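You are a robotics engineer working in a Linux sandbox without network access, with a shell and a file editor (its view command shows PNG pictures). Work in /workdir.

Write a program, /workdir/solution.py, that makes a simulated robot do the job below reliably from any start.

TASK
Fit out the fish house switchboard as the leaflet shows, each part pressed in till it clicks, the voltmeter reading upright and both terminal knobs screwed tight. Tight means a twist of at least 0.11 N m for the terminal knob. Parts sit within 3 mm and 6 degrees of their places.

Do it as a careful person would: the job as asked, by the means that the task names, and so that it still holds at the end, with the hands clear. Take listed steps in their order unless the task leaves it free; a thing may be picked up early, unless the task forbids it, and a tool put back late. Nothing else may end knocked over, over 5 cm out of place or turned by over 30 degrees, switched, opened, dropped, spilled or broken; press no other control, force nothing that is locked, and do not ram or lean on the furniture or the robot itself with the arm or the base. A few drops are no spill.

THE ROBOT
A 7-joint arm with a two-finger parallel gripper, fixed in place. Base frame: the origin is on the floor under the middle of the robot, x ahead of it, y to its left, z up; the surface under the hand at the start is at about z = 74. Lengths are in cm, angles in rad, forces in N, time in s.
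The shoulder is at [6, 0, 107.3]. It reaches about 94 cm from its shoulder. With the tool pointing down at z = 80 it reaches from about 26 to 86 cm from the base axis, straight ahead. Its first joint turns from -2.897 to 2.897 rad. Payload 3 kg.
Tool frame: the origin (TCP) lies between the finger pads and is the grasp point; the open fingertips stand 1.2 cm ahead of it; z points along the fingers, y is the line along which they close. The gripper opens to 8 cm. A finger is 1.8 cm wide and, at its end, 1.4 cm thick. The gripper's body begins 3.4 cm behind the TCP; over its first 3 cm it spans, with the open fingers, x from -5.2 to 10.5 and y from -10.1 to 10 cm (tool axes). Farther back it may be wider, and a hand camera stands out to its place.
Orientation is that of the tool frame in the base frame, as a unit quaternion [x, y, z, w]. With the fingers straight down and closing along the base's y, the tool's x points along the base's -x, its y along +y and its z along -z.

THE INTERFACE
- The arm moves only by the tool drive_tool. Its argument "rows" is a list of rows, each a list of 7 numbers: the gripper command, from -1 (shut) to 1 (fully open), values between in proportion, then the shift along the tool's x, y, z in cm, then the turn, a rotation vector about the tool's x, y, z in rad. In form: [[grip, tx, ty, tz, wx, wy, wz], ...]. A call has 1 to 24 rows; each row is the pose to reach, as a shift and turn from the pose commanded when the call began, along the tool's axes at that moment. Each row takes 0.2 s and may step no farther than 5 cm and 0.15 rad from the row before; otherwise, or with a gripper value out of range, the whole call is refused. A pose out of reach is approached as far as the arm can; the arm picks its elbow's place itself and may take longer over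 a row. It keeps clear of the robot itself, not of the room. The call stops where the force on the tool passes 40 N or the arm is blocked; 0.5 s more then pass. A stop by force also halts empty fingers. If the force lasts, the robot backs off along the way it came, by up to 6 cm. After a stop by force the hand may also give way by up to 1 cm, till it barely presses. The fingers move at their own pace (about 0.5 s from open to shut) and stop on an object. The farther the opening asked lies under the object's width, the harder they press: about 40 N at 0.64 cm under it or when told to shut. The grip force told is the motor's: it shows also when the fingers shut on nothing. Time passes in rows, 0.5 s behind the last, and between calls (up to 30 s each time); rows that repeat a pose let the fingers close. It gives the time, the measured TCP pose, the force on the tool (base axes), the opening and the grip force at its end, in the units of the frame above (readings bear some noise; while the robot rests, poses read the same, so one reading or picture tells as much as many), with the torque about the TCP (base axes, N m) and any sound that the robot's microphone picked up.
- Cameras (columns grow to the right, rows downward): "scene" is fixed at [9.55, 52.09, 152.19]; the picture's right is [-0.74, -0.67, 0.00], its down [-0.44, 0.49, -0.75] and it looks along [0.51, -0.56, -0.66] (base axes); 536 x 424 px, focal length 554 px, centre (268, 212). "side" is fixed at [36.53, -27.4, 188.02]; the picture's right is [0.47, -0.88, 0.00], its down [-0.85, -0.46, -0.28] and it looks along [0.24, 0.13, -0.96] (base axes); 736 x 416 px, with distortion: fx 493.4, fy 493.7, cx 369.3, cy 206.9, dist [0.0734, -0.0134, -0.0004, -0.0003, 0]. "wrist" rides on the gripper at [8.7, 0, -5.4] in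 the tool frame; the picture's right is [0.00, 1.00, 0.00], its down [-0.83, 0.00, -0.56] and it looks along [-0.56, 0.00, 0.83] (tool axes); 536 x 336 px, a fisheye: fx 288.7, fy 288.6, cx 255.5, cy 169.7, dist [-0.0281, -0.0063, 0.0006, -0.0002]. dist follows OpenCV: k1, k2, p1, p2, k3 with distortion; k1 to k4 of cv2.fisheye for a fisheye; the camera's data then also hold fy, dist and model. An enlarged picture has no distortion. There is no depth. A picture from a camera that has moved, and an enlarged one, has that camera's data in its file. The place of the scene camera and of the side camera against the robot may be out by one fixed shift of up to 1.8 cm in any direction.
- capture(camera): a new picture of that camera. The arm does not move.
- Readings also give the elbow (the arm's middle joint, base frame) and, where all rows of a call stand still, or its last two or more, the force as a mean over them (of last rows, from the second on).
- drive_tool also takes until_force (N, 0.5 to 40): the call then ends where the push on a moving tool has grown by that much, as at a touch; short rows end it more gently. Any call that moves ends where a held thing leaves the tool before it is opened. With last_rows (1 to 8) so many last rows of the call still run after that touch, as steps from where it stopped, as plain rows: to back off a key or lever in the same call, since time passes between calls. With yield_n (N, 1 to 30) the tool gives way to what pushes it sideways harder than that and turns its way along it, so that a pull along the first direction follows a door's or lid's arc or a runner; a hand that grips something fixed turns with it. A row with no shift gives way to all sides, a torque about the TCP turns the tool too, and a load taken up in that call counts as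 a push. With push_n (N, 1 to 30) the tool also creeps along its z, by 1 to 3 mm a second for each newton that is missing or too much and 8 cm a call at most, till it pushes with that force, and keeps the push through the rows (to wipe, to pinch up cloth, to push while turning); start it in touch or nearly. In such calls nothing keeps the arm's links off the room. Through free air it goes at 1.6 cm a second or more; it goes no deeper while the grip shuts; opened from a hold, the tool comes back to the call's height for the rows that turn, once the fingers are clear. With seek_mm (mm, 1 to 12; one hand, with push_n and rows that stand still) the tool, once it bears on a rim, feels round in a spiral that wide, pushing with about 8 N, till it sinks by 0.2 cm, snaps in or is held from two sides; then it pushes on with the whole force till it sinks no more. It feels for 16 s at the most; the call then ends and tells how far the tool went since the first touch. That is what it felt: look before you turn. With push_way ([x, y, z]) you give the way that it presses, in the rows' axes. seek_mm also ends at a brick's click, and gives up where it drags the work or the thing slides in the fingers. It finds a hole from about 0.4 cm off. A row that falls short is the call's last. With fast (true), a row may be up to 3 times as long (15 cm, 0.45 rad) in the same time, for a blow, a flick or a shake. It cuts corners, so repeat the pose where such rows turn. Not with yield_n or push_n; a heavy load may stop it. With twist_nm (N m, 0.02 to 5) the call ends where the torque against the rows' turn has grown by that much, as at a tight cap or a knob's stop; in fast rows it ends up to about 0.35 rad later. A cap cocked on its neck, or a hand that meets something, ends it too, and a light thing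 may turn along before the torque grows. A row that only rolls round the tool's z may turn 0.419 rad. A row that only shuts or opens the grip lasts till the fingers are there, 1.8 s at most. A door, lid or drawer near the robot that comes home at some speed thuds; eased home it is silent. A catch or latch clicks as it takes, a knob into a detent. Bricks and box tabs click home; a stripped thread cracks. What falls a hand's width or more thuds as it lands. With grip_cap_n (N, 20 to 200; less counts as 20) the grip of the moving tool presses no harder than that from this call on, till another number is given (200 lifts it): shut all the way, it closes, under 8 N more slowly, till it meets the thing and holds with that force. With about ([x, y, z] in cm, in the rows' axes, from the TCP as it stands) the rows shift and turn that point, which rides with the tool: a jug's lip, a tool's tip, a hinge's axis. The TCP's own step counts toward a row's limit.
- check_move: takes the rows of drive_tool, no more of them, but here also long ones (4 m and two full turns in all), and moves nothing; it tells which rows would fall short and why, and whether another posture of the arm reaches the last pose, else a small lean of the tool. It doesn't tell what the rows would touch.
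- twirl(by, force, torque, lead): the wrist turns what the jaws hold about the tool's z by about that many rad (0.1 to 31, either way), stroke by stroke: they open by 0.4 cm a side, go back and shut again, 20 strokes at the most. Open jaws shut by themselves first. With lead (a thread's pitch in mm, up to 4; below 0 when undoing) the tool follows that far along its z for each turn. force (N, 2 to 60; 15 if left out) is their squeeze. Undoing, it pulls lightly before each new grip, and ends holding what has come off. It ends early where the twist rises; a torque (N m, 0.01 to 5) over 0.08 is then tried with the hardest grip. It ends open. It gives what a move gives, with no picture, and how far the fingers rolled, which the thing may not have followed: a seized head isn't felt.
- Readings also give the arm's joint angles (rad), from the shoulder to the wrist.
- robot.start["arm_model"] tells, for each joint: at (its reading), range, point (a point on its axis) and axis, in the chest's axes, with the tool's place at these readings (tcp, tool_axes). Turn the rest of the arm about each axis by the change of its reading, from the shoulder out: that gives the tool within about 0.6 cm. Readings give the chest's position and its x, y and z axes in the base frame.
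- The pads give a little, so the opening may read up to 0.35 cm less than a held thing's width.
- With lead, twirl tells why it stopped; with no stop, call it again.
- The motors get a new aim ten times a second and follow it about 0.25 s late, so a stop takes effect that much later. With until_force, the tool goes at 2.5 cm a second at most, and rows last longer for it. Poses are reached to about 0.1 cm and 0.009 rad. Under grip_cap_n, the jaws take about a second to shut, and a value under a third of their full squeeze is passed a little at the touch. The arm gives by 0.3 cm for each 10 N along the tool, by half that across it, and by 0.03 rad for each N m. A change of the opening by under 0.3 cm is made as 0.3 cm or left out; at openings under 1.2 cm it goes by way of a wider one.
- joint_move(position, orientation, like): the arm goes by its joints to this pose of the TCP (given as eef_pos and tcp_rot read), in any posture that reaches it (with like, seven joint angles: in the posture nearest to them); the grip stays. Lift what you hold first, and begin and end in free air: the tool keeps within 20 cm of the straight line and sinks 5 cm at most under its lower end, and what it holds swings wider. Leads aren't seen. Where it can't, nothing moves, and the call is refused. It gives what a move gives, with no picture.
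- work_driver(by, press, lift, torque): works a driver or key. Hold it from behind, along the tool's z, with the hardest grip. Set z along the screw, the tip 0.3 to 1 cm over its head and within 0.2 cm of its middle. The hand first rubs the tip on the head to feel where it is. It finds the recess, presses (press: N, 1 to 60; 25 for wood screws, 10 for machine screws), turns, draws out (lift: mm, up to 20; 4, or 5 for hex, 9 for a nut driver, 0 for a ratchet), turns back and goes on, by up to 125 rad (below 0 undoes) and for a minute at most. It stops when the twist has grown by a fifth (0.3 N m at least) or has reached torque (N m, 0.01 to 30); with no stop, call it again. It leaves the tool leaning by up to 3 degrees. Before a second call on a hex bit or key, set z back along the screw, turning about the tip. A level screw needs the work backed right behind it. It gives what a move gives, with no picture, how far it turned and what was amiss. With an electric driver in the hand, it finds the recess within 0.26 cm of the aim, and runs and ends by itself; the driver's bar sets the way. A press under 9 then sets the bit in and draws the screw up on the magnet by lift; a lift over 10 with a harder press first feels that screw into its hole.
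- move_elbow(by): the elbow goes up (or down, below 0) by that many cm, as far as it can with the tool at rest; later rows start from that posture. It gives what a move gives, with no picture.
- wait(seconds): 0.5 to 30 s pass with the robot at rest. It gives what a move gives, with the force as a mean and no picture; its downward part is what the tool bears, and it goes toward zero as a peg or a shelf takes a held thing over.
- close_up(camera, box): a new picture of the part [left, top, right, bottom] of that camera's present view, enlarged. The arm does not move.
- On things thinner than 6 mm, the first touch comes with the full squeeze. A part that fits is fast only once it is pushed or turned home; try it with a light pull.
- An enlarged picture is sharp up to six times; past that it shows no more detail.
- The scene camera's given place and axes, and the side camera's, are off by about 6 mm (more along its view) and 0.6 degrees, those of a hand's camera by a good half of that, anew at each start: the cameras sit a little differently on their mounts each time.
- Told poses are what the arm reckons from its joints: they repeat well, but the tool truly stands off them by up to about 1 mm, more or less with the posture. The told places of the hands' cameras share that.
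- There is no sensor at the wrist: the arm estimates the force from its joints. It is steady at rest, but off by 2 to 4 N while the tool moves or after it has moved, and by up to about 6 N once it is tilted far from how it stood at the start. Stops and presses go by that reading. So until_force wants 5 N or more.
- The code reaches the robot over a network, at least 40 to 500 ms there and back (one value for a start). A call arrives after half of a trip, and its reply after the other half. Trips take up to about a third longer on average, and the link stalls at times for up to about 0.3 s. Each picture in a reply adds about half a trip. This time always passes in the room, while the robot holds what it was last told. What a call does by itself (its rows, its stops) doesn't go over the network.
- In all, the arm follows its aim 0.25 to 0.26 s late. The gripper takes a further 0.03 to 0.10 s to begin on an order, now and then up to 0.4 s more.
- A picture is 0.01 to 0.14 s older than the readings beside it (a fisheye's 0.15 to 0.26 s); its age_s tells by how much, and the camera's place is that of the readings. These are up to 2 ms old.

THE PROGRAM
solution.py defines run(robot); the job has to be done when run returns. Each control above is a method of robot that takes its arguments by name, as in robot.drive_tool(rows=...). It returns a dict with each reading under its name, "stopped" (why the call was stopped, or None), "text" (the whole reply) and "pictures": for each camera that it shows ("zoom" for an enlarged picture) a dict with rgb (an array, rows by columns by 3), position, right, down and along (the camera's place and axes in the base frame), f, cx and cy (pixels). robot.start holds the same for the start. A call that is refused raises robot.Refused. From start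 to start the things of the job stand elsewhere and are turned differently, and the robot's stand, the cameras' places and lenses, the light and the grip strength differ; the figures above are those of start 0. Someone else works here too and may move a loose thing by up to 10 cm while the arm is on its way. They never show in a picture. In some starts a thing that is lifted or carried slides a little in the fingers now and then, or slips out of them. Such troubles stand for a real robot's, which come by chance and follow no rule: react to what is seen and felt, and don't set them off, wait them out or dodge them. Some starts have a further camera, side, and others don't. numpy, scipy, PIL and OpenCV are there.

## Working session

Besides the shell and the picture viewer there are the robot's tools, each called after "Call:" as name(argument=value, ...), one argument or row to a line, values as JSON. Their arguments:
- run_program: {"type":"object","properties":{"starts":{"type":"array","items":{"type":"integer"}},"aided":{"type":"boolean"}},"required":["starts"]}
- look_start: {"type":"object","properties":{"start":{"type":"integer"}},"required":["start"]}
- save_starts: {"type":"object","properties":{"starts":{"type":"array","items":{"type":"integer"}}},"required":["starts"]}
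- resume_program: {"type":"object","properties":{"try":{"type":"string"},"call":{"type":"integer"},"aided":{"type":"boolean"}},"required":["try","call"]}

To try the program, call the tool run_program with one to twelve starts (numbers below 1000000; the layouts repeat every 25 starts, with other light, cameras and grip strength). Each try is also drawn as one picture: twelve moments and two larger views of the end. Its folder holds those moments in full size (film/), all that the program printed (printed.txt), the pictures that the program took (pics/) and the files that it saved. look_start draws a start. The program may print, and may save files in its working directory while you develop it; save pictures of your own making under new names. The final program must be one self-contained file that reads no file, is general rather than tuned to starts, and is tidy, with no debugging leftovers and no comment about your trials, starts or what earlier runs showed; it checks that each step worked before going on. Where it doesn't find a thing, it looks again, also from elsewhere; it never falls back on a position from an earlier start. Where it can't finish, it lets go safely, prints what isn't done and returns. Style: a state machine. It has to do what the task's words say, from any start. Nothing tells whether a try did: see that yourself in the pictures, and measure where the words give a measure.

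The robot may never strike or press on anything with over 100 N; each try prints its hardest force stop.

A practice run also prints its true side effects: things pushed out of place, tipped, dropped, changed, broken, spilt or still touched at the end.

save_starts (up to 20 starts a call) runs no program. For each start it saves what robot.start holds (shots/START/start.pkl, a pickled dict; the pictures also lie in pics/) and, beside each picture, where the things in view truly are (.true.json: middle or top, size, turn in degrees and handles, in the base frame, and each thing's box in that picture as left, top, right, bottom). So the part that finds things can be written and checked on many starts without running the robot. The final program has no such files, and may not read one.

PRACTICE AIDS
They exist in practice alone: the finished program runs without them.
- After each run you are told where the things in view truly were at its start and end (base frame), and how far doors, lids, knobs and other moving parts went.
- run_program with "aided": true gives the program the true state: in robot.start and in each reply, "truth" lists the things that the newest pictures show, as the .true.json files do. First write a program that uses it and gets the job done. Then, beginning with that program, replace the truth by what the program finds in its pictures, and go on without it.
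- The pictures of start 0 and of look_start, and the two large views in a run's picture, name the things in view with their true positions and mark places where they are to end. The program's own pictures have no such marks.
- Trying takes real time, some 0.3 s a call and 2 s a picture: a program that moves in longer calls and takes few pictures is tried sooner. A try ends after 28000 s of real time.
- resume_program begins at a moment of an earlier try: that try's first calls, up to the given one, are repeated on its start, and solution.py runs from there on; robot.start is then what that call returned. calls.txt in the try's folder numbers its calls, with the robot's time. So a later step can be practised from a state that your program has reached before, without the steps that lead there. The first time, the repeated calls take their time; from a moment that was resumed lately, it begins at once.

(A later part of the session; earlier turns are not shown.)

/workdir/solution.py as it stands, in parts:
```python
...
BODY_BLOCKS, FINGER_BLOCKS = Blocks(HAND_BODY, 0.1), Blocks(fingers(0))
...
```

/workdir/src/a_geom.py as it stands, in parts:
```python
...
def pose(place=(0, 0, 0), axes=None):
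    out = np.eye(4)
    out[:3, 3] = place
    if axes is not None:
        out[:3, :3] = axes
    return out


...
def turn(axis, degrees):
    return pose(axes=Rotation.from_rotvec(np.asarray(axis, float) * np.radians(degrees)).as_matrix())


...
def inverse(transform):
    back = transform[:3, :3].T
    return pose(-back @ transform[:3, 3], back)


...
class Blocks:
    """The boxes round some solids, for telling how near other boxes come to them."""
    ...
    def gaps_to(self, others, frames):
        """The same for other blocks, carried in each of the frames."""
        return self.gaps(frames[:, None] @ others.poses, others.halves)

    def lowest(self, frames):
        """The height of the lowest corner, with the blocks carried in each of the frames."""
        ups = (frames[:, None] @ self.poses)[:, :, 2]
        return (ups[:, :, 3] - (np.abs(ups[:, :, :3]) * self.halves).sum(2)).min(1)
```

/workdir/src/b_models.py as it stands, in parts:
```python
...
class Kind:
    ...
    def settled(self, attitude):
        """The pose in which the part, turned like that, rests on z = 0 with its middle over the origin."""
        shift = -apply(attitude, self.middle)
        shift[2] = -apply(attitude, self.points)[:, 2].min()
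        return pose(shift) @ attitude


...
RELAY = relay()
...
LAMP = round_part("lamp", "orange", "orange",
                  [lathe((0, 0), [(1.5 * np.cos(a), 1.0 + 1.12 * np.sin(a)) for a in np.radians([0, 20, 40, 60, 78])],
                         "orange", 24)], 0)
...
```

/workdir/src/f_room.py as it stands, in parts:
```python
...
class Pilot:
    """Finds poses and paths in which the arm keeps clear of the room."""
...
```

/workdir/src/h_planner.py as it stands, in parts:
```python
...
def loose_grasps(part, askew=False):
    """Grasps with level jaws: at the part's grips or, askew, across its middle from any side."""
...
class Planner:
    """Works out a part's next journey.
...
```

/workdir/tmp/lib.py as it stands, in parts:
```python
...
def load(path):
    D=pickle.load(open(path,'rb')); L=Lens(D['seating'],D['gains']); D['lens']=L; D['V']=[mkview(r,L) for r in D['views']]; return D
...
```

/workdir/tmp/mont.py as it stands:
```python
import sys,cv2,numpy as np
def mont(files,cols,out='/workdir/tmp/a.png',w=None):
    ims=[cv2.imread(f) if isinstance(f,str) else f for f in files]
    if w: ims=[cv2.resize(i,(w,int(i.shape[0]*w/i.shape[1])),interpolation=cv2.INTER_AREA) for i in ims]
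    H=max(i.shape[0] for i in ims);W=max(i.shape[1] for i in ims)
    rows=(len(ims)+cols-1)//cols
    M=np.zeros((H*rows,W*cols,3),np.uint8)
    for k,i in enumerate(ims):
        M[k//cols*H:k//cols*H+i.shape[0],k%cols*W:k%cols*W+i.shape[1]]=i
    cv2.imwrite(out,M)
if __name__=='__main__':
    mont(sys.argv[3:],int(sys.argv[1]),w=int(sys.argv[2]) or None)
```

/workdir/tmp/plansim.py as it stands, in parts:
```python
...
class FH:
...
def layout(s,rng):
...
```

```bash
cd /workdir && cat src/h_planner.py; cat tmp/plansim.py; cat tmp/lib.py; cat tmp/mk.sh; cat exp/base2.py
```

```text
# ---------------------------------------------------------------- planning

PAD = np.array(list(itertools.product(np.linspace(-PAD_HALF, PAD_HALF, 19), np.linspace(-PAD_HALF, TIP, 22))))
LOOSE_TILTS, FITTING_TILTS = (0, 15, 30, 44, 48, 52, -15), (0, 8, 16, -8, 24)
THIN, RELEASE = 0.45, 0.85


@dataclass
class Grasp:
    """A tool pose for taking a part. Its width is None where the jaws meet the part askew."""
    tool: np.ndarray
    width: float
    opening: float
    cost: float


@dataclass
class Transfer:
    """One journey of a part, onto the "board", the "rack" or the "bench", and how many will follow it."""
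    part: Part
    grasp: Grasp
    goal: np.ndarray
    onto: str
    cost: float
    to_follow: int

    @property
    def held(self):
        """The part's pose in the tool's frame."""
        return inverse(self.grasp.tool) @ self.part.pose


def pinch(spot, across, up, tilt, rise, clearance):
    """The tool pose whose pads cover a spot that lies so high over a floor, with their corners clear of that floor."""
    ahead = np.cross(up, across)
    sine, cosine = np.sin(np.radians(tilt)), np.cos(np.radians(tilt))
    heights = PAD @ (sine, -cosine)
    lift = max(clearance - heights.min(), rise - heights.mean())
    covering = PAD[heights + lift < max(2 * rise, clearance + THIN)]
    place = spot + (lift - rise) * up - (covering @ (cosine, sine)).mean() * ahead
    return pose(place, np.c_[ahead, across, -up]) @ turn(Y, tilt)


def fitting_grasps(part, tilt):
    """Grasps from above that leave free all that goes into the board."""
    return [Grasp(part.pose @ pinch(grip.height * Z, side * grip.axis, Z, tilt, grip.height, grip.height - 0.35),
                  grip.width, min(grip.width + 1.3, FULL_OPENING), 0)
            for grip in part.kind.grips if grip.firm for side in (1, -1)]


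def loose_grasps(part, askew=False):
    """Grasps with level jaws: at the part's grips or, askew, across its middle from any side."""
    corners, floor = apply(part.pose, part.kind.points), part.floor
    lines = [(part.pose[:3, :3] @ grip.axis, apply(part.pose, grip.height * Z), grip.width) for grip in part.kind.grips]
    lines = [(unit(across * (1, 1, 0)), spot, width) for across, spot, width in lines if abs(across[2]) < 0.14]
    if askew:
        lines += [(turn(Z, yaw)[:3, 0], part.middle, None) for yaw in range(0, 180, 15)]
    grasps = []
    for (across, spot, width), side, tilt in itertools.product(lines, (1, -1), LOOSE_TILTS):
        rise = spot[2] - floor
        opening = min(2 * np.abs((corners - spot) @ across).max() + 1.3, FULL_OPENING)
        tool = pinch(spot, side * across, Z, tilt, rise, 0 if rise < THIN else 0.2)
        cost = abs(tilt) / 25 + (0 if width else 4 + 3 * (opening - 1.3) / part.kind.radius)
        grasps.append(Grasp(tool, width, opening, cost))
        if askew and tilt > 45 and rise > THIN:
            grasps.append(Grasp(pose(-0.7 * np.cross(Z, side * across)) @ tool, width, opening, cost + 3))
    return grasps


class Planner:
    """Works out a part's next journey.

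    An upright part is fitted. One that lies is first stood up, a fuse in the rack, and one on its head is
    first laid down. A part that can't be taken in the way that this needs is first shifted to a better spot.
    """

    def __init__(self, pilot):
        self.pilot, self.room = pilot, pilot.room
        self.failed = []

    def plan(self, part, seat, without=()):
        world = self.room.obstacles([part, *without])
        onward = self.fittings(part, seat, world) if part.slant < 25 else self.turnings(part, world)
        if not onward:
            return None
        best = self.best_grasps(part, [transfer.grasp for transfer in onward], world, [t.cost for t in onward])
        if best:
            return onward[best[0]]
        return None if part.kind.family == "fuse" and part.slant < 25 else self.shifting(part, world, onward)

    def clearing(self, parts, seat):
        """A journey that takes another part out of the way of one of these."""
        for part in parts:
            spots = [part.middle] + [self.room.rack[:3, 3]] * (part.kind.family == "fuse")
            others = sorted((other for other in self.room.loose if other is not part),
                            key=lambda other: np.linalg.norm(np.subtract(spots, other.middle), axis=1).min())[:6]
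            for count in range(1, len(others) + 1):
                wanted = self.plan(part, seat, others[:count])
                if wanted:
                    poses = (wanted.grasp.tool, wanted.goal @ inverse(wanted.held))
                    kept = [solid for tool in poses for solid in moved(HAND_BODY + fingers(wanted.grasp.opening), tool)]
                    for other in reversed(others[:count]):
                        transfer = self.shifting(other, self.room.obstacles([other]), kept_free=Blocks(kept))
                        if transfer:
                            return transfer
        return None

    def reachable(self, tools, gaps, costs, world, wanted=1):
        """The indices of the cheapest few poses that have room for the hand and that the arm gets to from above."""
        order = np.argsort(costs + 2 * np.maximum(1.2 - gaps, 0))
        order, found = order[gaps[order] > 0.15], []
        for batch in np.array_split(order, len(order) // 80 + 1) if len(order) else []:
            both = np.concatenate([tools[batch], self.pilot.hover(tools[batch])])
            found += list(batch[self.pilot.arm_fits(both, world).reshape(2, -1).all(0)])
            if len(found) >= wanted:
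                break
        return found[:wanted]

    def best_grasps(self, part, grasps, world, costs, wanted=1):
        tools, openings = np.array([grasp.tool for grasp in grasps]), [grasp.opening for grasp in grasps]
        itself = Blocks(part.solids)
        around = np.where(np.less(openings, FULL_OPENING), itself.gaps_to(BODY_BLOCKS, tools),
                          self.pilot.hand_gaps(tools, openings, itself)) > 0.15
        gaps = around * (self.pilot.hand_gaps(tools, openings, world) - 0.1)
        costs = np.array(costs) + self.pilot.efforts(tools)
        for tool in self.failed:
            costs += 6 * (np.abs(tools - tool)[:, :3] < (0.3, 0.3, 0.3, 1.5)).all((1, 2))
        return self.reachable(tools, gaps, costs, world, wanted)

    def fittings(self, part, seat, world):
        """All grasps with which the upright part could be put on its seat, as straight from above as can be."""
        kind = part.kind
        goals = np.array([seat @ turn(Z, yaw) for yaw in range(0, 360, kind.repeat or 45)])
        for tilt in FITTING_TILTS[:1] if kind.family == "knob" else FITTING_TILTS:
            options = []
            for grasp in fitting_grasps(part, tilt):
                tools = goals @ inverse(part.pose) @ grasp.tool
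                gaps = self.pilot.hand_gaps(pose(0.3 * Z) @ tools, grasp.width + RELEASE, world)
                costs = self.pilot.efforts(tools, grasp.tool) + np.maximum(0.8 - gaps, 0)
                options += [Transfer(part, grasp, goals[i], "board", costs[i], 0)
                            for i in self.reachable(tools, gaps, costs, world)]
            if options:
                return options
        return []

    def turnings(self, part, world):
        """All grasps with which the part could be stood up or, from its head, laid down."""
        kind, options = part.kind, []
        slants = [0] if part.slant < 135 else np.multiply((1, -1), angle_between(kind.rests[1][:3, 2], Z))
        for grasp, slant in itertools.product(loose_grasps(part), slants):
            across, axis = grasp.tool[:3, 1], part.pose[:3, 2]
            swing = turn(across, slant - np.degrees(np.arctan2(np.cross(Z, axis) @ across, axis[2])))
            attitude = kind.settled(swing @ pose(axes=part.pose[:3, :3]))
            tool = attitude @ inverse(part.pose) @ grasp.tool
            if kind.family == "fuse" and slant == 0:
                goals, onto, drop = self.rack_goals(part), "rack", RACK_HEIGHT - kind.depth
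            else:
                goals, onto, drop = None, "bench", 0
            if FINGER_BLOCKS.lowest(tool[None])[0] + drop > -0.05 and BODY_BLOCKS.lowest(tool[None])[0] + drop > 0:
                goals = self.bench_goals(kind, attitude, world) if goals is None else goals
                options.append(self.placing(part, grasp, goals, onto, world))
        return [option for option in options if option]

    def shifting(self, part, world, onward=(), kept_free=None):
        """A journey over the bench, to a spot where one of the onward journeys can begin."""
        goals = self.bench_goals(part.kind, part.kind.settled(pose(axes=part.pose[:3, :3])), world)
        if kept_free:
            goals = goals[kept_free.gaps_to(Blocks(part.kind.hull), goals) > 2]
        if onward:
            good = set()
            for transfer in sorted(onward, key=lambda transfer: transfer.cost)[::len(onward) // 4 + 1]:
                tools = goals @ inverse(transfer.held)
                gaps = np.minimum(world.gaps_to(BODY_BLOCKS, tools), world.gaps_to(FINGER_BLOCKS, tools) - 1) - 1.3
                good.update(self.reachable(tools, gaps, self.detours(part, goals), world, 60))
            goals = goals[sorted(good)]
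        grasps = loose_grasps(part, askew=True)
        for i in self.best_grasps(part, grasps, world, [grasp.cost for grasp in grasps], 8) if len(goals) else []:
            transfer = self.placing(part, grasps[i], goals, "bench", world)
            if transfer:
                transfer.to_follow = 1 + max([0] + [other.to_follow for other in onward])
                return transfer
        return None

    def rack_goals(self, part):
        goals = [self.room.rack @ pose((*slot, 0)) @ turn(Z, yaw) for slot in RACK_SLOTS for yaw in (0, 180)]
        return np.reshape([goal for goal in goals if all(np.linalg.norm(other.middle - goal[:3, 3]) > 3
                                                         for other in self.room.loose if other is not part)], (-1, 4, 4))

    def bench_goals(self, kind, attitude, world):
        """Poses in free spots of the bench, at a handy distance from the arm and away from the bench's edge."""
        spots = poses_from([self.room.on_bench(x, y) for x in range(-52, 53, 4) for y in range(-33, 12, 4)], np.eye(3))
        distances = np.linalg.norm(spots[:, :2, 3] - self.pilot.arm.shoulder[:2], axis=1)
        spots = spots[(distances > 38) & (distances < 72) & (world.gaps(spots[:, None], [kind.radius] * 3) > 2)]
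        return (spots[:, None] @ np.array([turn(Z, yaw) @ attitude for yaw in range(0, 360, 30)])).reshape(-1, 4, 4)

    def detours(self, part, goals):
        places = goals[:, :3, 3]
        return (np.linalg.norm(places - part.middle, axis=1) + np.linalg.norm(places - self.room.board[:3, 3], axis=1)) / 20

    def placing(self, part, grasp, goals, onto, world):
        """The journey to the best of the goals, or None."""
        if not len(goals):
            return None
        tools = pose(0.6 * Z * (onto == "rack")) @ goals @ inverse(part.pose) @ grasp.tool
        gaps = self.pilot.hand_gaps(tools, grasp.opening, world) - 0.1
        costs = self.pilot.efforts(tools, grasp.tool) + self.detours(part, goals)
        for i in self.reachable(tools, gaps, costs, world):
            return Transfer(part, grasp, goals[i], onto, costs[i] + 2 * max(1.2 - gaps[i], 0), 1 + (part.slant > 135))
        return None
from lib import *
B=pickle.load(open('/workdir/tmp/boards2.pkl','rb'))
class FH:
    def __init__(s,st): s.arm=Kinematics(st); s.aim=leaning((45,0,100),180,10); s.joints=s.arm.solve(s.aim)[0][0]; s.opening=8
def layout(s,rng):
    b=B[s].copy(); room=Room(b,None,b@pose((27,-9,-2.4))); fu=[FUSES[c] for c in FUSE_COLOURS]; ro=list(ROCKERS.values())
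    for t in truth(s):
        n=t['name']; k={'flat fuse':lambda:fu.pop(0),'rocker switch':lambda:ro.pop(0),'fuse cover':lambda:COVER,'cube relay':lambda:RELAY,'voltmeter':lambda:VOLTMETER,'usb charger':lambda:CHARGER,'power outlet':lambda:OUTLET,'dome lamp':lambda:LAMP}[n]()
        r=k.rests[t['tilt']>20]; yaw=t['yaw'] if t['tilt']<20 else t['yaw']+(-90 if n=='flat fuse' else 180)-heading(r[:3,2])
        room.loose.append(Part(k,pose((*t['centre'][:2],74))@turn(Z,yaw)@r))
    for y in range(16,26):
        room.leaflet=b@pose((-2,y,-4.2)); L=Blocks(moved(LEAFLET+EASEL,room.leaflet))
        if min(L.gaps_to(Blocks(p.kind.hull),p.pose[None])[0] for p in room.loose)>1.5: break
    need=[k for k,_ in STEPS]
    for p in room.loose: need.remove(p.kind)
    for k in need:
        while True:
            P=pose(room.on_bench(rng.uniform(0,42),rng.uniform(-30,20)))@turn(Z,rng.uniform(0,360))@k.rests[k.family in('fuse','relay','rocker') or k is LAMP]
            if room.obstacles().gaps_to(Blocks(k.hull),P[None])[0]>1.5 and np.linalg.norm(P[:2,3]-(6,0))<86: break
        room.loose.append(Part(k,P))
    return room
def sim(s,room,verbose=False):
    h=FH(pickle.load(open(f'/workdir/shots/{s%25}/start.pkl','rb'))); pi=Pilot(h,room); pl=Planner(pi); log=[]; t0=time.process_time(); tmax=0
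    def go(T,world,load=None):
        p=pi.route(T,world,load)
        if p is None: log.append('NOROUTE')
        h.aim=T; h.joints=h.arm.solve(T)[0][0]
    for k,(kind,seat) in enumerate(STEPS):
        seat=room.board@seat; w=''
        for n in range(9):
            t1=time.process_time(); parts=[p for p in room.loose if p.kind is kind]
            plans=[t for t in (pl.plan(p,seat) for p in parts) if t]; c=''
            if plans: t=min(plans,key=lambda t:t.to_follow*20+t.cost)
            else: t=pl.clearing(parts,seat); c='C'
            tmax=max(tmax,time.process_time()-t1)
            if not t: log.append(f'FAIL {kind.name} {[(apply(inverse(room.board),p.middle)[:2].round(),round(np.linalg.norm(p.middle[:2]-(6,0)))) for p in parts]}'); room.loose.remove(parts[0]); break
            tilt=angle_between(t.grasp.tool[:3,2],-Z); w+=c+t.onto[:2]+('%d'%round(tilt) if tilt>1 else '')+('~' if t.grasp.width is None else '')+'.'
            h.opening=t.grasp.opening; go(pi.hover(t.grasp.tool[None])[0],room.obstacles()); h.aim=t.grasp.tool
            room.loose.remove(t.part); load=Blocks(moved(t.part.kind.hull,t.held)); T=t.goal@inverse(t.held); h.opening=t.grasp.width or t.grasp.opening-1.3
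            go(raised(T,t.part.kind.entry+1.5) if t.onto!='bench' else pi.hover(T[None],load)[0],room.obstacles(),load); h.aim=pi.hover(raised(T,3)[None])[0]
            (room.fitted if t.onto=='board' else room.loose).append(Part(t.part.kind,t.goal))
            if t.onto=='board': break
        else: log.append('LOOP')
        log.append(w)
    print(s,'n=%d cpu %.0f max %.1f'%(sum(w.count('.') for w in log if 'FAIL' not in w),time.process_time()-t0,tmax),' '.join(log),flush=True)
if __name__=='__main__':
    for s in map(int,sys.argv[1:]): sim(s,layout(s,np.random.default_rng(s)))
import pickle,sys,glob,time,json
sys.path.insert(0,'/workdir/tmp')
from mont import mont
from truths import truth
for f in sorted(glob.glob('/workdir/src/*.py')): exec(compile(open(f).read(),f,'exec'))
np.set_printoptions(precision=2,suppress=True,linewidth=200)
PAL={'wood':(90,130,170),'red':(0,0,255),'orange':(0,128,255),'yellow':(0,255,255),'green':(0,200,0),'blue':(255,0,0),'dark':(0,0,0),'pale':(255,255,255)}
def toneimg(t): return (t@np.array([PAL[k] for k in TONES])).astype(np.uint8)
def draw(view,solids,T,im=None,col=(0,255,0),sp=0.1):
    im=view.raw[:,:,::-1].copy() if im is None else im
    P,_,_=outline(solids,apply(inverse(T),view.eye),sp)
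    for q in view.project(apply(T,P)):
        if np.abs(q).max()<2000: cv2.circle(im,tuple((q*16).astype(int)),8,col,-1,cv2.LINE_AA,4)
    return im
def mkview(rec,lens):
    name,raw,f,centre,told,opening=rec[:6]
    v=View(dict(rgb=raw,f=f,cx=centre[0]+.5,cy=centre[1]+.5,right=told[:3,0],down=told[:3,1],along=told[:3,2],position=told[:3,3]),lens,opening); v.name=name; return v
def load(path):
    D=pickle.load(open(path,'rb')); L=Lens(D['seating'],D['gains']); D['lens']=L; D['V']=[mkview(r,L) for r in D['views']]; return D
def loadrun(d,name='survey.pkl'):
    D=pickle.load(open(f'{d}/{name}','rb')); L=Lens(D['seating'],D['gains']); D['lens']=L
    files=sorted(glob.glob(f'{d}/pics/*zoom*.png'),key=lambda f:int(f.split('/')[-1].split('_')[0])); assert len(files)==len(D['views']),(len(files),len(D['views']))
    D['V']=[mkview((r[0],cv2.imread(f)[:,:,::-1].copy(),*r[2:]),L) for r,f in zip(D['views'],files)]
    D['room']=Room(D['board'],D['leaflet'],D['rack']); return D
cat src/*.py exp/base2.py exp/$1.py > solution.py
import pickle
np.set_printoptions(precision=2,suppress=True,linewidth=200)
B0=pose((63.959,-11.956,78.196))@turn(Z,np.degrees(-1.570))
def setup(robot):
    h=Hand(robot); h.lens.seating=nudge(np.array([.424,.016,-.164,-.001,-.001,.001])); return h
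def gp(point,x0,tilt=0):
    x0=unit(np.array([x0[0],x0[1],0.])); return pose(point,np.c_[x0,np.cross(-Z,x0),-Z])@turn(Y,tilt)
def travel(h,T,zs=92):
    if h.pose[2,3]<zs: h.move(raised(h.aim,zs-h.pose[2,3]))
    A=raised(T,max(0,zs-T[2,3])); q,ok=h.arm.solve(A)
    if not ok[0]: print('unreach',A[:3,3])
    if abs(q[0,6]-h.joints[6])<2: h.move(A)
    else: h.note(h.robot.joint_move(position=A[:3,3].tolist(),orientation=Rotation.from_matrix(A[:3,:3]).as_quat().tolist(),like=q[0].tolist())); h.aim=A
    r=h.move(T)
    if r: print('travel stop',r)
def exact(h,T,n=3):
    for i in range(n):
        e=as_six(inverse(h.pose)@T); print('   err',(e[:3]*10).round(2),np.degrees(e[3:]).round(2))
        if np.abs(e[:3]).max()<0.02 and np.abs(e[3:]).max()<0.003: break
        h.drive([T,T])
def say(h,tag,full=False):
    r=h.reply; print(tag,'t',r['time_s'],r['eef_pos'],'F',r['ft_force'],'M',r['ft_torque'],'w',r['gripper_width'],r['finger_force'],'|',r['stopped'],{k:v for k,v in r.items() if k not in('stopped','text','time_s','eef_pos','tcp_rot','ft_force','ft_torque','gripper_width','finger_force','joint angles','elbow','chest position','chest axes','pictures','truth','stops so far',"joints allow a turn about the tool's z of")})
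    if full: print(r['text'])
SAVE=[]
def snap(h,name,point=None,half=None):
    v=h.look(point,half); SAVE.append((name,v.raw,v.f,v.centre,v.told,v.opening,h.pose.copy())); return v
def scene(h,point,half=10,cam='scene'):
    p=h.robot.start['pictures'][cam] if cam in h.robot.start['pictures'] else h.robot.capture(camera=cam)['pictures'][cam]
    d=np.array(point)-p['position']; z=d@p['along']; u=p['cx']+p['f']*(d@p['right'])/z; v=p['cy']+p['f']*(d@p['down'])/z; s=p['f']*half/z
    H,W=p['rgb'].shape[:2]; u=np.clip(u,s,W-s); v=np.clip(v,s,H-s)
    h.robot.close_up(camera=cam,box=[int(u-s),int(v-s),int(u+s),int(v+s)])
def dump(): pickle.dump(SAVE,open('pics.pkl','wb'))
def fit_at(h,kind,rests,p,yaws=range(0,360,10),z=74,half=3,v=None):
    v=v or snap(h,'pre',(*p,z+kind.rests[rests[0]][2,3]*0+1),half); out=[]
    for rest in rests:
        ms=search(v,kind.solids,[pose((0,0,z))@turn(Z,a)@kind.rests[rest] for a in yaws],np.array([*p,z+0.6*apply(kind.rests[rest],kind.points)[:,2].max()]),1,0.05)
        sc=np.array([m.score for m in ms]); pk=[i for i in np.argsort(-sc) if sc[i]>=sc[i-1] and sc[i]>=sc[(i+1)%len(sc)]][:4]
        for i in pk:
            P,f=refine(kind.solids,[v],ms[i].pose,on_a_level(.3,10),.15,middle=kind.middle); out.append((f.support,rest,ms[i].share,P))
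    out.sort(key=lambda o:-o[0]); print(kind.name,[(round(float(o[0]),2),o[1],round(float(o[2]),2)) for o in out],apply(out[0][3],kind.middle))
    return out[0][3]
def held(h,kind,inh):
    v=snap(h,'held',apply(h.aim@inh,kind.middle),kind.radius*1.15)
    P2,f=refine(kind.solids,[v],v.tool@inh,[.1,.1,.1,.05,.05,.05],.12,middle=kind.middle,spacing=.05); d=as_six(inverse(v.tool@inh)@P2); print('inhand',d[:3]*10,np.degrees(d[3:]),f.support,f.doubt*[10,10,10,57,57,57])
    return inverse(v.tool)@P2
def press(h,T,step=.15,n=24,limit=36):
    for i in range(n):
        h.move(raised(h.aim,-step))
        last=h.force[2]>limit or 'heard' in h.reply or h.reply['stopped']
        if last or i%3==0: say(h,'aim %.2f is %.2f'%(h.aim[2,3]-T[2,3],h.pose[2,3]-T[2,3]))
        if last: break
```

```bash
cd /workdir && cat exp/e11.py exp/e8.py exp/e10.py; cat tmp/ev.py; cat tmp/truths.py; cat shots/0/pics/*scene.true.json | head -c 2500
```

```text
import time
def run(robot):
    h=Hand(robot); D={'views':[]}
    def keep(name,v): D['views'].append((name,None,v.f,v.centre,v.told,v.opening)); return v
    for az in (0,-45,45):
        T=pose((6,0,0))@turn(Z,az)@leaning((37,0,106),180,10)
        h.swing_to(T,h.arm.solve(T)[0][0])
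        v=keep('first',h.look()); h.lens.gains=bench_balance(v.raw)
        B=find_board(v,74)
        if B is not None: break
    print('board',az,B[:3,3],round(heading(B[:3,0]),1))
    room=Room(B); P=Pilot(h,room)
    def go(tools):
        for T in tools[:4]:
            path=P.route(T,room.obstacles())
            if path is not None:
                r=h.drive(path+[T])
                if r: print('STOP',r)
                if np.linalg.norm((h.pose-T)[:3,3])>.3: print('SHORT',(h.pose-T)[:3,3])
                return True
        print('no route',len(tools))
    views=[]
    for facing,tilt in ((180,45),(90,0),(0,0),(270,45)):
        if go(P.viewpoints(B[:3,3],27,facing,[tilt])): views.append(keep('cal',h.look(B[:3,3],19)))
    def cal(reach,height):
        s=calibrate(h.lens,room,views,reach,height)
        print('cal',as_six(h.lens.seating)*[1,1,1,57,57,57],room.board[:3,3],round(heading(room.board[:3,0]),2),round(s,2))
    cal(1.2,.5)
    h.lens.gains=np.median([bench_balance(v.raw) for v in views],0)
    spot=apply(room.board,(4,-7,0)); h.set_jaws(0)
    T=min([leaning(spot+(TIP+2.5)*Z,a,0) for a in range(0,360,90)],key=lambda t:P.efforts(t[None])[0]+9*(not P.arm_fits(t[None],room.obstacles())[0]))
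    go([T]); h.move(raised(T,-1.2)); ok=h.feel_down(spot[2]+TIP-1.3,.3); z=h.pose[2,3]-TIP; print('touch',ok,round(z,3),h.force)
    h.move(T); h.set_jaws(8)
    room.board=raised(room.board,z-room.board[2,3]); cal(.4,.003)
    seen=[]
    for x,y in ((0,12),(33,10),(33,-20),(0,-20),(-33,-20),(-33,10)):
        go(P.viewpoints(room.on_bench(x,y),36,180 if room.leaflet is None else None)); v=keep('survey',h.look())
        if room.leaflet is None:
            room.leaflet=L=find_leaflet(v,room); print('leaflet',None if L is None else ((inverse(room.board)@L)[:3,3],round(heading((inverse(room.board)@L)[:3,0]),1)))
        if room.rack is None:
            R=find_rack(v,room)
            if R is not None:
                R,f=refine(RACK,[keep('rack',h.look(R[:3,3],9))],R,on_a_level(.5,3),.4,blockers=lambda v:room.fixtures()); Q=inverse(room.board)@R
                print('rack',Q[:3,3],round(heading(Q[:3,0]),2),round(f.support,2))
                if f.support>.6: room.rack=R
        looked,m=foreign_pixels(v,room)
        for c,r in blobs(v,m,room.bench+1):
            if sum(np.linalg.norm(c-o)<1.5 for o in seen)<2 and r<9 and angle_between(c-v.eye,v.camera[:3,2])<42:
                seen.append(c); keep(('part',c,r),h.look(c,max(3,r+1.5)))
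    D.update(board=room.board,leaflet=room.leaflet,rack=room.rack,seating=h.lens.seating,gains=h.lens.gains)
    pickle.dump(D,open('survey.pkl','wb'))
def run(robot):
    h=setup(robot)
    G=gp((49.2,-38.5,89.6),-X,34); travel(h,G)
    v=snap(h,'rack',(54,-38.5,75.8),9); h.lens.gains=bench_balance(v.raw)
    R,f=refine(RACK,[v],B0@pose((27,-9,-2.4)),on_a_level(.3,3),.3); print('rack',(inverse(B0)@R)[:3,3],heading(R[:3,0]),f.support,f.doubt)
    for kind,p,k in ((FUSES['yellow'],(36.9,-34.1),1),(FUSES['blue'],(43.3,-31.7),2)):
        h.set_jaws(3.2); travel(h,gp((*p,80),-X,10))
        P=fit_at(h,kind,[1],p)
        def grasp(P):
            A=apply(P,(0,0,0.85)); A[2]=74.0
            return A,gp(A,-P[:3,2],50)@pose((0.9,0,-1.2))
        A,G=grasp(P)
        travel(h,raised(G,3)); v=snap(h,'over',A,2)
        P,f=refine(kind.solids,[v],P,on_a_level(.3,10),.15,middle=kind.middle);print(apply(P,kind.middle),heading(P[:3,0]),f.support,f.doubt)
        A,G=grasp(P)
        h.move(raised(G,0.05),step=.7); say(h,'G'); v=snap(h,'at',A,1.6)
        h.set_jaws(0); say(h,'shut'); inh=inverse(v.tool)@P
        h.move(raised(h.aim,5)); say(h,'up'); inh2=held(h,kind,inh)
        S=R@pose((*RACK_SLOTS[1],0))
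        opts=[S@turn(Z,a)@inverse(inh) for a in (0,180)]
        T=min(opts,key=lambda t:angle_between(t[:3,0]*[1,1,0],-X))
        travel(h,raised(T,2)); say(h,'over'); v=snap(h,'slot',apply(h.aim@inh,(0,0,0)),2); print('tool err',as_six(inverse(h.aim)@v.tool)*10)
        if k==2:
            h.move(raised(T,0.8)@pose((0,0,0))); h.move(pose((.15,0,0))@h.aim)
            way=(inverse(h.aim)[:3,:3]@-Z).tolist()
            h.drive([h.aim]*4,push_n=8,seek_mm=4,push_way=way); say(h,'seek %.2f'%(h.pose[2,3]-T[2,3]),True); h.aim=h.pose
        else:
            h.move(raised(T,0.8)); press(h,T,.1,9,4)
        snap(h,'in',S[:3,3],2)
        h.move(raised(h.pose,0.03)); h.set_jaws(3.2); snap(h,'rel',S[:3,3],2); h.move(h.aim@pose((0,0,-4)))
        G=gp(apply(S,(0,0,1.4)),R[:3,0]*np.sign(-R[1,0])); h.set_jaws(1.8); travel(h,raised(G,3)); v=snap(h,'stand',S[:3,3],2)
        P,f=refine(kind.solids,[v],S,[.1,.1,.1,.1,.03,.05],.15);d=as_six(inverse(S)@P);print(d[:3]*10,np.degrees(d[3:]),f.support,f.doubt)
        h.move(G); h.set_jaws(0); say(h,'shut'); inh=inverse(G)@S; h.move(raised(G,4)); inh2=held(h,kind,inh)
        S=B0@STEPS[k][1]
        T=min([S@turn(Z,a)@inverse(inh2) for a in (0,180)],key=lambda t:angle_between(t[:3,0],G[:3,0]))
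        travel(h,raised(T,1.2)); snap(h,'overslot',S[:3,3],2); h.move(raised(T,.7)); press(h,T)
        h.move(T); h.set_jaws(1.5); h.move(raised(T,4)); snap(h,'after',S[:3,3],3)
    dump()
def run(robot):
    h=setup(robot)
    G=gp((49.2,-38.5,89.6),-X,34); travel(h,G)
    v=snap(h,'rack',(54,-38.5,75.8),9); h.lens.gains=bench_balance(v.raw)
    for k,p in ((7,(65.0,-50.2)),(8,(59.8,-32.7))):
        kind,seat=STEPS[k]; S=B0@seat
        h.set_jaws(4); travel(h,gp((*p,82),-X,0))
        v=snap(h,'pre',(*p,75),3.5)
        m=best_of(search(v,kind.solids,[pose((0,0,74))@kind.rests[0]],np.array([*p,75.]),2.5,0.05))
        P,f=refine(kind.solids,[v],m.pose,on_a_level(.3,.1),.2,middle=kind.middle); print(kind.name,P[:3,3],m.share,f.support)
        G=gp(apply(P,(0,0,1.7)),-X); h.move(raised(G,3)); h.move(G); h.set_jaws(0); say(h,'shut'); inh=inverse(G)@P
        h.move(raised(G,5)); inh2=held(h,kind,inh)
        T=gp(apply(S,(0,0,1.7)),-X); travel(h,raised(T,2.0)); snap(h,'over',S[:3,3],3); scene(h,S[:3,3],5)
        for i in range(16):
            h.move(raised(h.aim,-.12)); say(h,'aim %.2f is %.2f'%(h.aim[2,3]-T[2,3],h.pose[2,3]-T[2,3]))
            if h.force[2]>7: break
        snap(h,'on',S[:3,3],3)
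        for i in range(4):
            h.note(robot.twirl(by=25,force=15,torque=0.16,lead=1.0)); h.aim=h.pose; say(h,'twirl is %.2f'%(h.pose[2,3]-T[2,3]),True)
            snap(h,'tw',S[:3,3],3)
            if h.reply['stopped']: break
        h.set_jaws(4); h.move(raised(h.aim,5)); snap(h,'after',S[:3,3],4)
    kind,seat=STEPS[6]; S=B0@seat; p=(75.9,-32.7)
    h.set_jaws(8); travel(h,gp((p[0]-2,p[1],86),-X,10))
    P=fit_at(h,kind,[0],p,range(0,180,6),half=6.5)
    G=min([gp(apply(P,(0,0,2.2)),s*P[:3,1]) for s in (1,-1)],key=lambda t:angle_between(t[:3,0],-X))
    travel(h,raised(G,4)); h.move(G); snap(h,'at',P[:3,3],6); h.set_jaws(0); say(h,'shut'); inh=inverse(G)@P
    h.move(raised(G,5)); inh2=held(h,kind,inh)
    T=min([S@turn(Z,a)@inverse(inh) for a in (0,180)],key=lambda t:angle_between(t[:3,0],G[:3,0]))
    travel(h,raised(T,2.0)); snap(h,'over',S[:3,3],6); h.move(raised(T,1.2)); press(h,T,.15,24)
    snap(h,'in',S[:3,3],6); h.move(T); h.set_jaws(7); h.move(raised(T,6)); snap(h,'after',S[:3,3],7); scene(h,S[:3,3],10)
    dump()
from lib import *
NAME={'fuse':'flat fuse','cover':'fuse cover','relay':'cube relay','rocker':'rocker switch','voltmeter':'voltmeter','USB charger':'usb charger','power outlet':'power outlet','lamp':'dome lamp'}
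def tname(k): return NAME.get(k.name,NAME.get(k.family,'knob'))
def rest_of(p): return int(np.argmin([angle_between(p.pose[2,:3]*[1,1,1],r[2,:3]) for r in p.kind.rests]))
if __name__=='__main__':
  OUT=[]
  for s in map(int,sys.argv[1:]):
    D=loadrun(f'/workdir/runs/016_start{s}'); room=D['room']; T=truth(s)
    for i,v in enumerate(D['V']):
        if v.name[0]!='part': continue
        _,c,r=v.name; t0=time.process_time()
        ring=v.project(c+(r+.6)*np.array([X,Y,-X,-Y,0*X])).astype(int)
        if ring.min()<0 or ring.max()>535 or not v.open_pixels()[ring[:,1],ring[:,0]].all(): continue
        R=recognise(v,c,max(1.5,.7*r),room.bench,KINDS,room.fixtures())
        R.sort(key=lambda r:-r[0].score*r[1].support**2)
        t=min(T,key=lambda t:np.linalg.norm(np.array(t['centre'])-c)); d=np.linalg.norm(np.array(t['centre'])-c)
        good=R and R[0][1].support>.72 and (len(R)<2 or R[0][0].score*R[0][1].support**2>1.5*R[1][0].score*R[1][1].support**2) and (R[0][2].kind.family=='knob' and rest_of(R[0][2])==0 or tname(R[0][2].kind)==t['name'])
        if not good: print(s,i,round(angle_between(v.eye-c,Z)),t['name'][:9] if d<2.5 else '-',t['tilt'],'%.1fs'%(time.process_time()-t0),'|'.join('%s r%d y%.0f %.1f %.2f %.2f'%(p.kind.name[:9],rest_of(p),heading(p.pose[:3,2] if p.slant>20 else p.pose[:3,0]),m.score,m.share,f.support) for m,f,p in R[:3]))
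        if R: OUT.append((s,i,R[0][2].kind.name,R[0][2].pose,R[0][1].support))
  pickle.dump(OUT,open('rec%s.pkl'%sys.argv[1],'wb'))
import json,numpy as np
def truth(s):
    out=[]
    for c in ('scene','side','wrist'):
        for t in json.load(open(f'/workdir/shots/{s}/pics/000_{c}.true.json'))['things']:
            if not any(o['name']==t['name'] and o['centre']==t['centre'] for o in out): out.append(t)
    return out
if __name__=='__main__':
    import collections
    by=collections.defaultdict(list)
    for s in range(25):
        T=truth(s)
        print(s,len(T),sorted(set(t['foot_top_z'][0] for t in T if t['name']=='flat fuse')))
        for t in T: by[t['name']].append(t)
    for n,l in by.items():
        c=np.array([t['centre'] for t in l])
        print(n,len(l),c.min(0),c.max(0),'r',np.hypot(c[:,0],c[:,1]).min().round(),np.hypot(c[:,0],c[:,1]).max().round(),collections.Counter(t['tilt'] for t in l),collections.Counter(tuple(t['size']) for t in l))
{"time_s": 0.0, "things": [{"name": "flat fuse", "centre": [78.1, -4.2, 74.2], "size": [1.9, 0.5, 1.9], "yaw": -166.0, "tilt": 89, "foot_top_z": [74.0, 74.5], "box": [202, 221, 213, 229]}, {"name": "flat fuse", "centre": [48.3, -33.3, 74.2], "size": [1.9, 0.5, 1.9], "yaw": 114.0, "tilt": 89, "foot_top_z": [74.0, 74.5], "box": [402, 216, 412, 224]}, {"name": "flat fuse", "centre": [45.8, -25.9, 74.2], "size": [1.9, 0.5, 1.9], "yaw": 135.0, "tilt": 89, "foot_top_z": [74.0, 74.5], "box": [392, 240, 403, 249]}, {"name": "flat fuse", "centre": [60.9, -29.1, 74.2], "size": [1.9, 0.5, 1.9], "yaw": -113.0, "tilt": 89, "foot_top_z": [74.0, 74.5]}, {"name": "flat fuse", "centre": [36.9, -34.1, 74.2], "size": [1.9, 0.5, 1.9], "yaw": 130.0, "tilt": 89, "foot_top_z": [74.0, 74.5], "box": [452, 240, 463, 248]}, {"name": "flat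 fuse", "centre": [43.3, -31.7, 74.2], "size": [1.9, 0.5, 1.9], "yaw": 55.0, "tilt": 89, "foot_top_z": [74.0, 74.5], "box": [418, 231, 429, 239]}, {"name": "fuse cover", "centre": [75.9, -32.7, 75.2], "size": [5.7, 8.5, 2.4], "yaw": -67.0, "tilt": 0, "foot_top_z": [74.0, 76.4], "box": [283, 153, 325, 180]}, {"name": "cube relay", "centre": [46.9, 8.7, 75.4], "size": [2.8, 2.8, 3.6], "yaw": -149.0, "tilt": 90, "foot_top_z": [74.0, 76.8], "box": [268, 330, 292, 355]}, {"name": "cube relay", "centre": [78.0, 18.3, 75.4], "size": [2.8, 2.8, 3.6], "yaw": 0.0, "tilt": 90, "foot_top_z": [74.0, 76.8], "box": [108, 269, 132, 294]}, {"name": "rocker switch", "centre": [46.2, -0.1, 75.2], "size": [2.5, 3.5, 3.3], "yaw": -107.0, "tilt": 83, "foot_top_z": [73.7, 76.6], "box": [304, 303, 330, 329]}, {"name": "rocker switch", "centre": [68.6, 14.0, 75.2], "size": [2.5, 3.5, 3.3], "yaw": 137.0, "tilt": 83, "foot_top_z": [73.7, 76.6], "box": [159, 284, 180, 305]}, {"name": "rocker switch", "centre": [51.8, -26.7, 75.2], "size": [2.5, 3.5, 3.3], "yaw": 37.0, "tilt": 83, "foot_top_z": [73.7, 76.6], "box": [367, 215, 384, 235]}, {"name": "voltmeter", "centre": [79.3, 3.4, 75.8], "size": [3.6, 3.6, 3.6], "yaw": 41.0, "tilt": 0, "foot_top_z": [74.0, 77.6], "box": [166, 222, 184, 246]}, {"name": "usb charger", "centre": [59.8, 25.5, 75.8], "size": [3.6, 3.6, 3.6], "yaw": -153.0, "tilt": 0, "foot_top_z": [74.0, 77.6], "box": [137, 345, 161, 374]}, {"name": "power outlet", "centre": [59.8, 5.4, 75.8], "size": [3.6, 3.6, 3.6], "yaw": -8.0, "tilt": 0, "foot_top_z": [74.0, 77.6], "box": [228, 277, 248, 302]}, {"name": "dome lamp", "centre": [87.9, 25.1, 75.7], "size": [3.6, 3.
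```

View /workdir/start0/pics/000_scene.png

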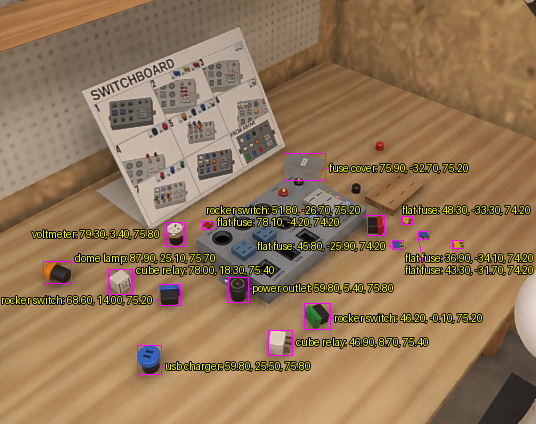

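```bash
cd /workdir && export OMP_NUM_THREADS=1 && cd tmp && time python plansim.py 0 1; ls ../runs/016_start0; cat ../runs/016_start0/printed.txt; tail -5 ../runs/016_start0/calls.txt
```

```text
0 n=32 cpu 17 max 0.9 FAIL red fuse [(array([ 23., -11.]), 58), (array([23., -7.]), 61)] be~.ra52.be~.ra52. FAIL yellow fuse [(array([ 23., -11.]), 58), (array([ 31., -11.]), 63)] be.ra52.be~.ra52. FAIL blue fuse [(array([ 23., -11.]), 58), (array([31., -7.]), 66)] be.ra52.be.ra52. FAIL red fuse [(array([23., -7.]), 61)]  FAIL yellow fuse [(array([ 31., -11.]), 63)]  FAIL blue fuse [(array([31., -7.]), 66)]  bo. bo. bo. bo. bo. be48.bo. be30.be15.bo. FAIL relay [(array([-20., -16.]), 42), (array([-29.,  15.]), 74)]  FAIL relay [(array([-29.,  15.]), 74)]  be.be52.bo. be15.be52.bo. be15.be52.be.bo.
1 n=26 cpu 20 max 4.7 FAIL red fuse [(array([ 9., 10.]), 71), (array([31., -7.]), 58)] be.ra52. FAIL yellow fuse [(array([ 31., -11.]), 55), (array([ 23., -11.]), 52)] be15.ra52.be~.ra52. FAIL blue fuse [(array([ 31., -11.]), 55), (array([23., -7.]), 55)] be~.ra52.be15.ra52. FAIL red fuse [(array([31., -7.]), 58)]  FAIL yellow fuse [(array([ 23., -11.]), 52)]  FAIL blue fuse [(array([23., -7.]), 55)]  bo. bo. bo. be15.bo. bo. bo. FAIL lamp [(array([-2., 11.]), 71)]  FAIL relay [(array([-19., -31.]), 40), (array([ -4., -18.]), 44)]  FAIL relay [(array([ -4., -18.]), 44)]  be15~.be48.bo. be15~.be52.bo. be.be52.bo.
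calls.txt
film
film.png
pics
printed.txt
solution.py
survey.pkl
board 0 [ 63.99 -12.26  77.96] -89.9
cal [ 0.4  -0.02 -0.12 -0.11  0.05 -0.18] [ 63.96 -11.99  78.19] -89.71 0.92
touch True 78.24 [-1.3  1.2  5.8]
cal [ 0.4  -0.01 -0.16 -0.11  0.06 -0.32] [ 63.97 -11.98  78.24] -89.57 0.92
leaflet (array([ 3.94, 21.49, -3.87]), np.float64(-0.4))
rack [26.84 -9.25 -2.41] 179.96 0.94
64 67.0 s close_up
65 67.3 s close_up
66 67.5 s close_up
67 67.8 s close_up
68 68.0 s close_up
real	0m37.126s
user	0m36.462s
sys	0m0.583s
```

```bash
cd /workdir/tmp && export OMP_NUM_THREADS=1 && cat > t.py <<'E'
from plansim import *
s=0; room=layout(s,np.random.default_rng(s))
h=FH(pickle.load(open(f'/workdir/shots/{s%25}/start.pkl','rb'))); pi=Pilot(h,room); pl=Planner(pi)
for part in [p for p in room.loose if p.kind is RELAY][:1]+[p for p in room.loose if p.kind.family=='rocker'][:1]+[p for p in room.loose if p.kind is LAMP]:
  kind=part.kind; print(kind.name,part.slant)
  for grasp in loose_grasps(part):
    across, axis = grasp.tool[:3, 1], part.pose[:3, 2]
    swing = turn(across, 0 - np.degrees(np.arctan2(np.cross(Z, axis) @ across, axis[2])))
    attitude = kind.settled(swing @ pose(axes=part.pose[:3, :3]))
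    tool = attitude @ inverse(part.pose) @ grasp.tool
    tl=lambda t: np.degrees(np.arcsin(-t[2,0]))
    if abs(tl(tool))<60: print('%.0f -> %.0f'%(tl(grasp.tool),tl(tool)),'pick f %.2f b %.2f'%(FINGER_BLOCKS.lowest(grasp.tool[None])[0]-74,BODY_BLOCKS.lowest(grasp.tool[None])[0]-74),'set f %.2f b %.2f'%(FINGER_BLOCKS.lowest(tool[None])[0],BODY_BLOCKS.lowest(tool[None])[0]), (inverse(grasp.tool)@part.pose)[:3,3], Blocks(part.solids).gaps_to(BODY_BLOCKS,grasp.tool[None]))
E
python t.py
```

```text
relay 89.99999999999999
-44 -> 46 pick f 0.20 b 1.93 set f 1.02 b -1.68 [0.81 0.   1.18] [1.74]
-48 -> 42 pick f 0.20 b 1.38 set f 1.02 b -0.97 [0.74 0.   1.23] [1.74]
-52 -> 38 pick f 0.20 b 0.82 set f 1.02 b -0.24 [0.68 0.   1.27] [1.74]
-44 -> -46 pick f 0.20 b 1.93 set f -0.82 b -19.14 [-1.06 -0.   -0.62] [1.11]
-48 -> -42 pick f 0.20 b 1.38 set f -0.94 b -20.19 [-1.   0.  -0.7] [1.04]
-52 -> -38 pick f 0.20 b 0.82 set f -1.05 b -21.12 [-0.92 -0.   -0.78] [0.97]
green rocker 82.79999999999998
-30 -> 53 pick f 0.20 b 3.50 set f 1.16 b -2.74 [0.27 0.   0.67] [2.43]
-44 -> 39 pick f 0.20 b 1.93 set f 1.14 b -0.26 [0.12 0.   0.74] [2.44]
-48 -> 35 pick f 0.20 b 1.38 set f 1.14 b 0.47 [0.09 0.   0.74] [2.44]
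-52 -> 31 pick f 0.20 b 0.82 set f 1.16 b 1.23 [0.06 0.   0.74] [2.44]
-44 -> -53 pick f 0.20 b 1.93 set f -0.46 b -16.90 [-0.59  0.    0.05] [1.37]
-48 -> -49 pick f 0.20 b 1.38 set f -0.61 b -18.13 [-0.57  0.    0.01] [1.26]
-52 -> -45 pick f 0.20 b 0.82 set f -0.74 b -19.26 [-0.55 -0.   -0.04] [1.15]
lamp 81.1
-30 -> 51 pick f 0.50 b 3.79 set f 1.74 b -1.86 [0.39 0.   0.46] [1.28]
-44 -> 37 pick f 0.48 b 2.20 set f 1.72 b 0.63 [0.3  0.   0.55] [1.27]
-48 -> 33 pick f 0.48 b 1.66 set f 1.73 b 1.37 [0.27 0.   0.57] [1.29]
-52 -> 29 pick f 0.50 b 1.12 set f 1.74 b 2.13 [0.24 0.   0.59] [1.33]
-44 -> -55 pick f 0.48 b 2.20 set f 0.20 b -15.76 [-0.41 -0.   -0.14] [0.51]
-48 -> -51 pick f 0.48 b 1.66 set f 0.05 b -17.03 [-0.39 -0.   -0.17] [0.4]
-52 -> -47 pick f 0.50 b 1.12 set f -0.09 b -18.19 [-0.37 -0.   -0.19] [0.3]
```

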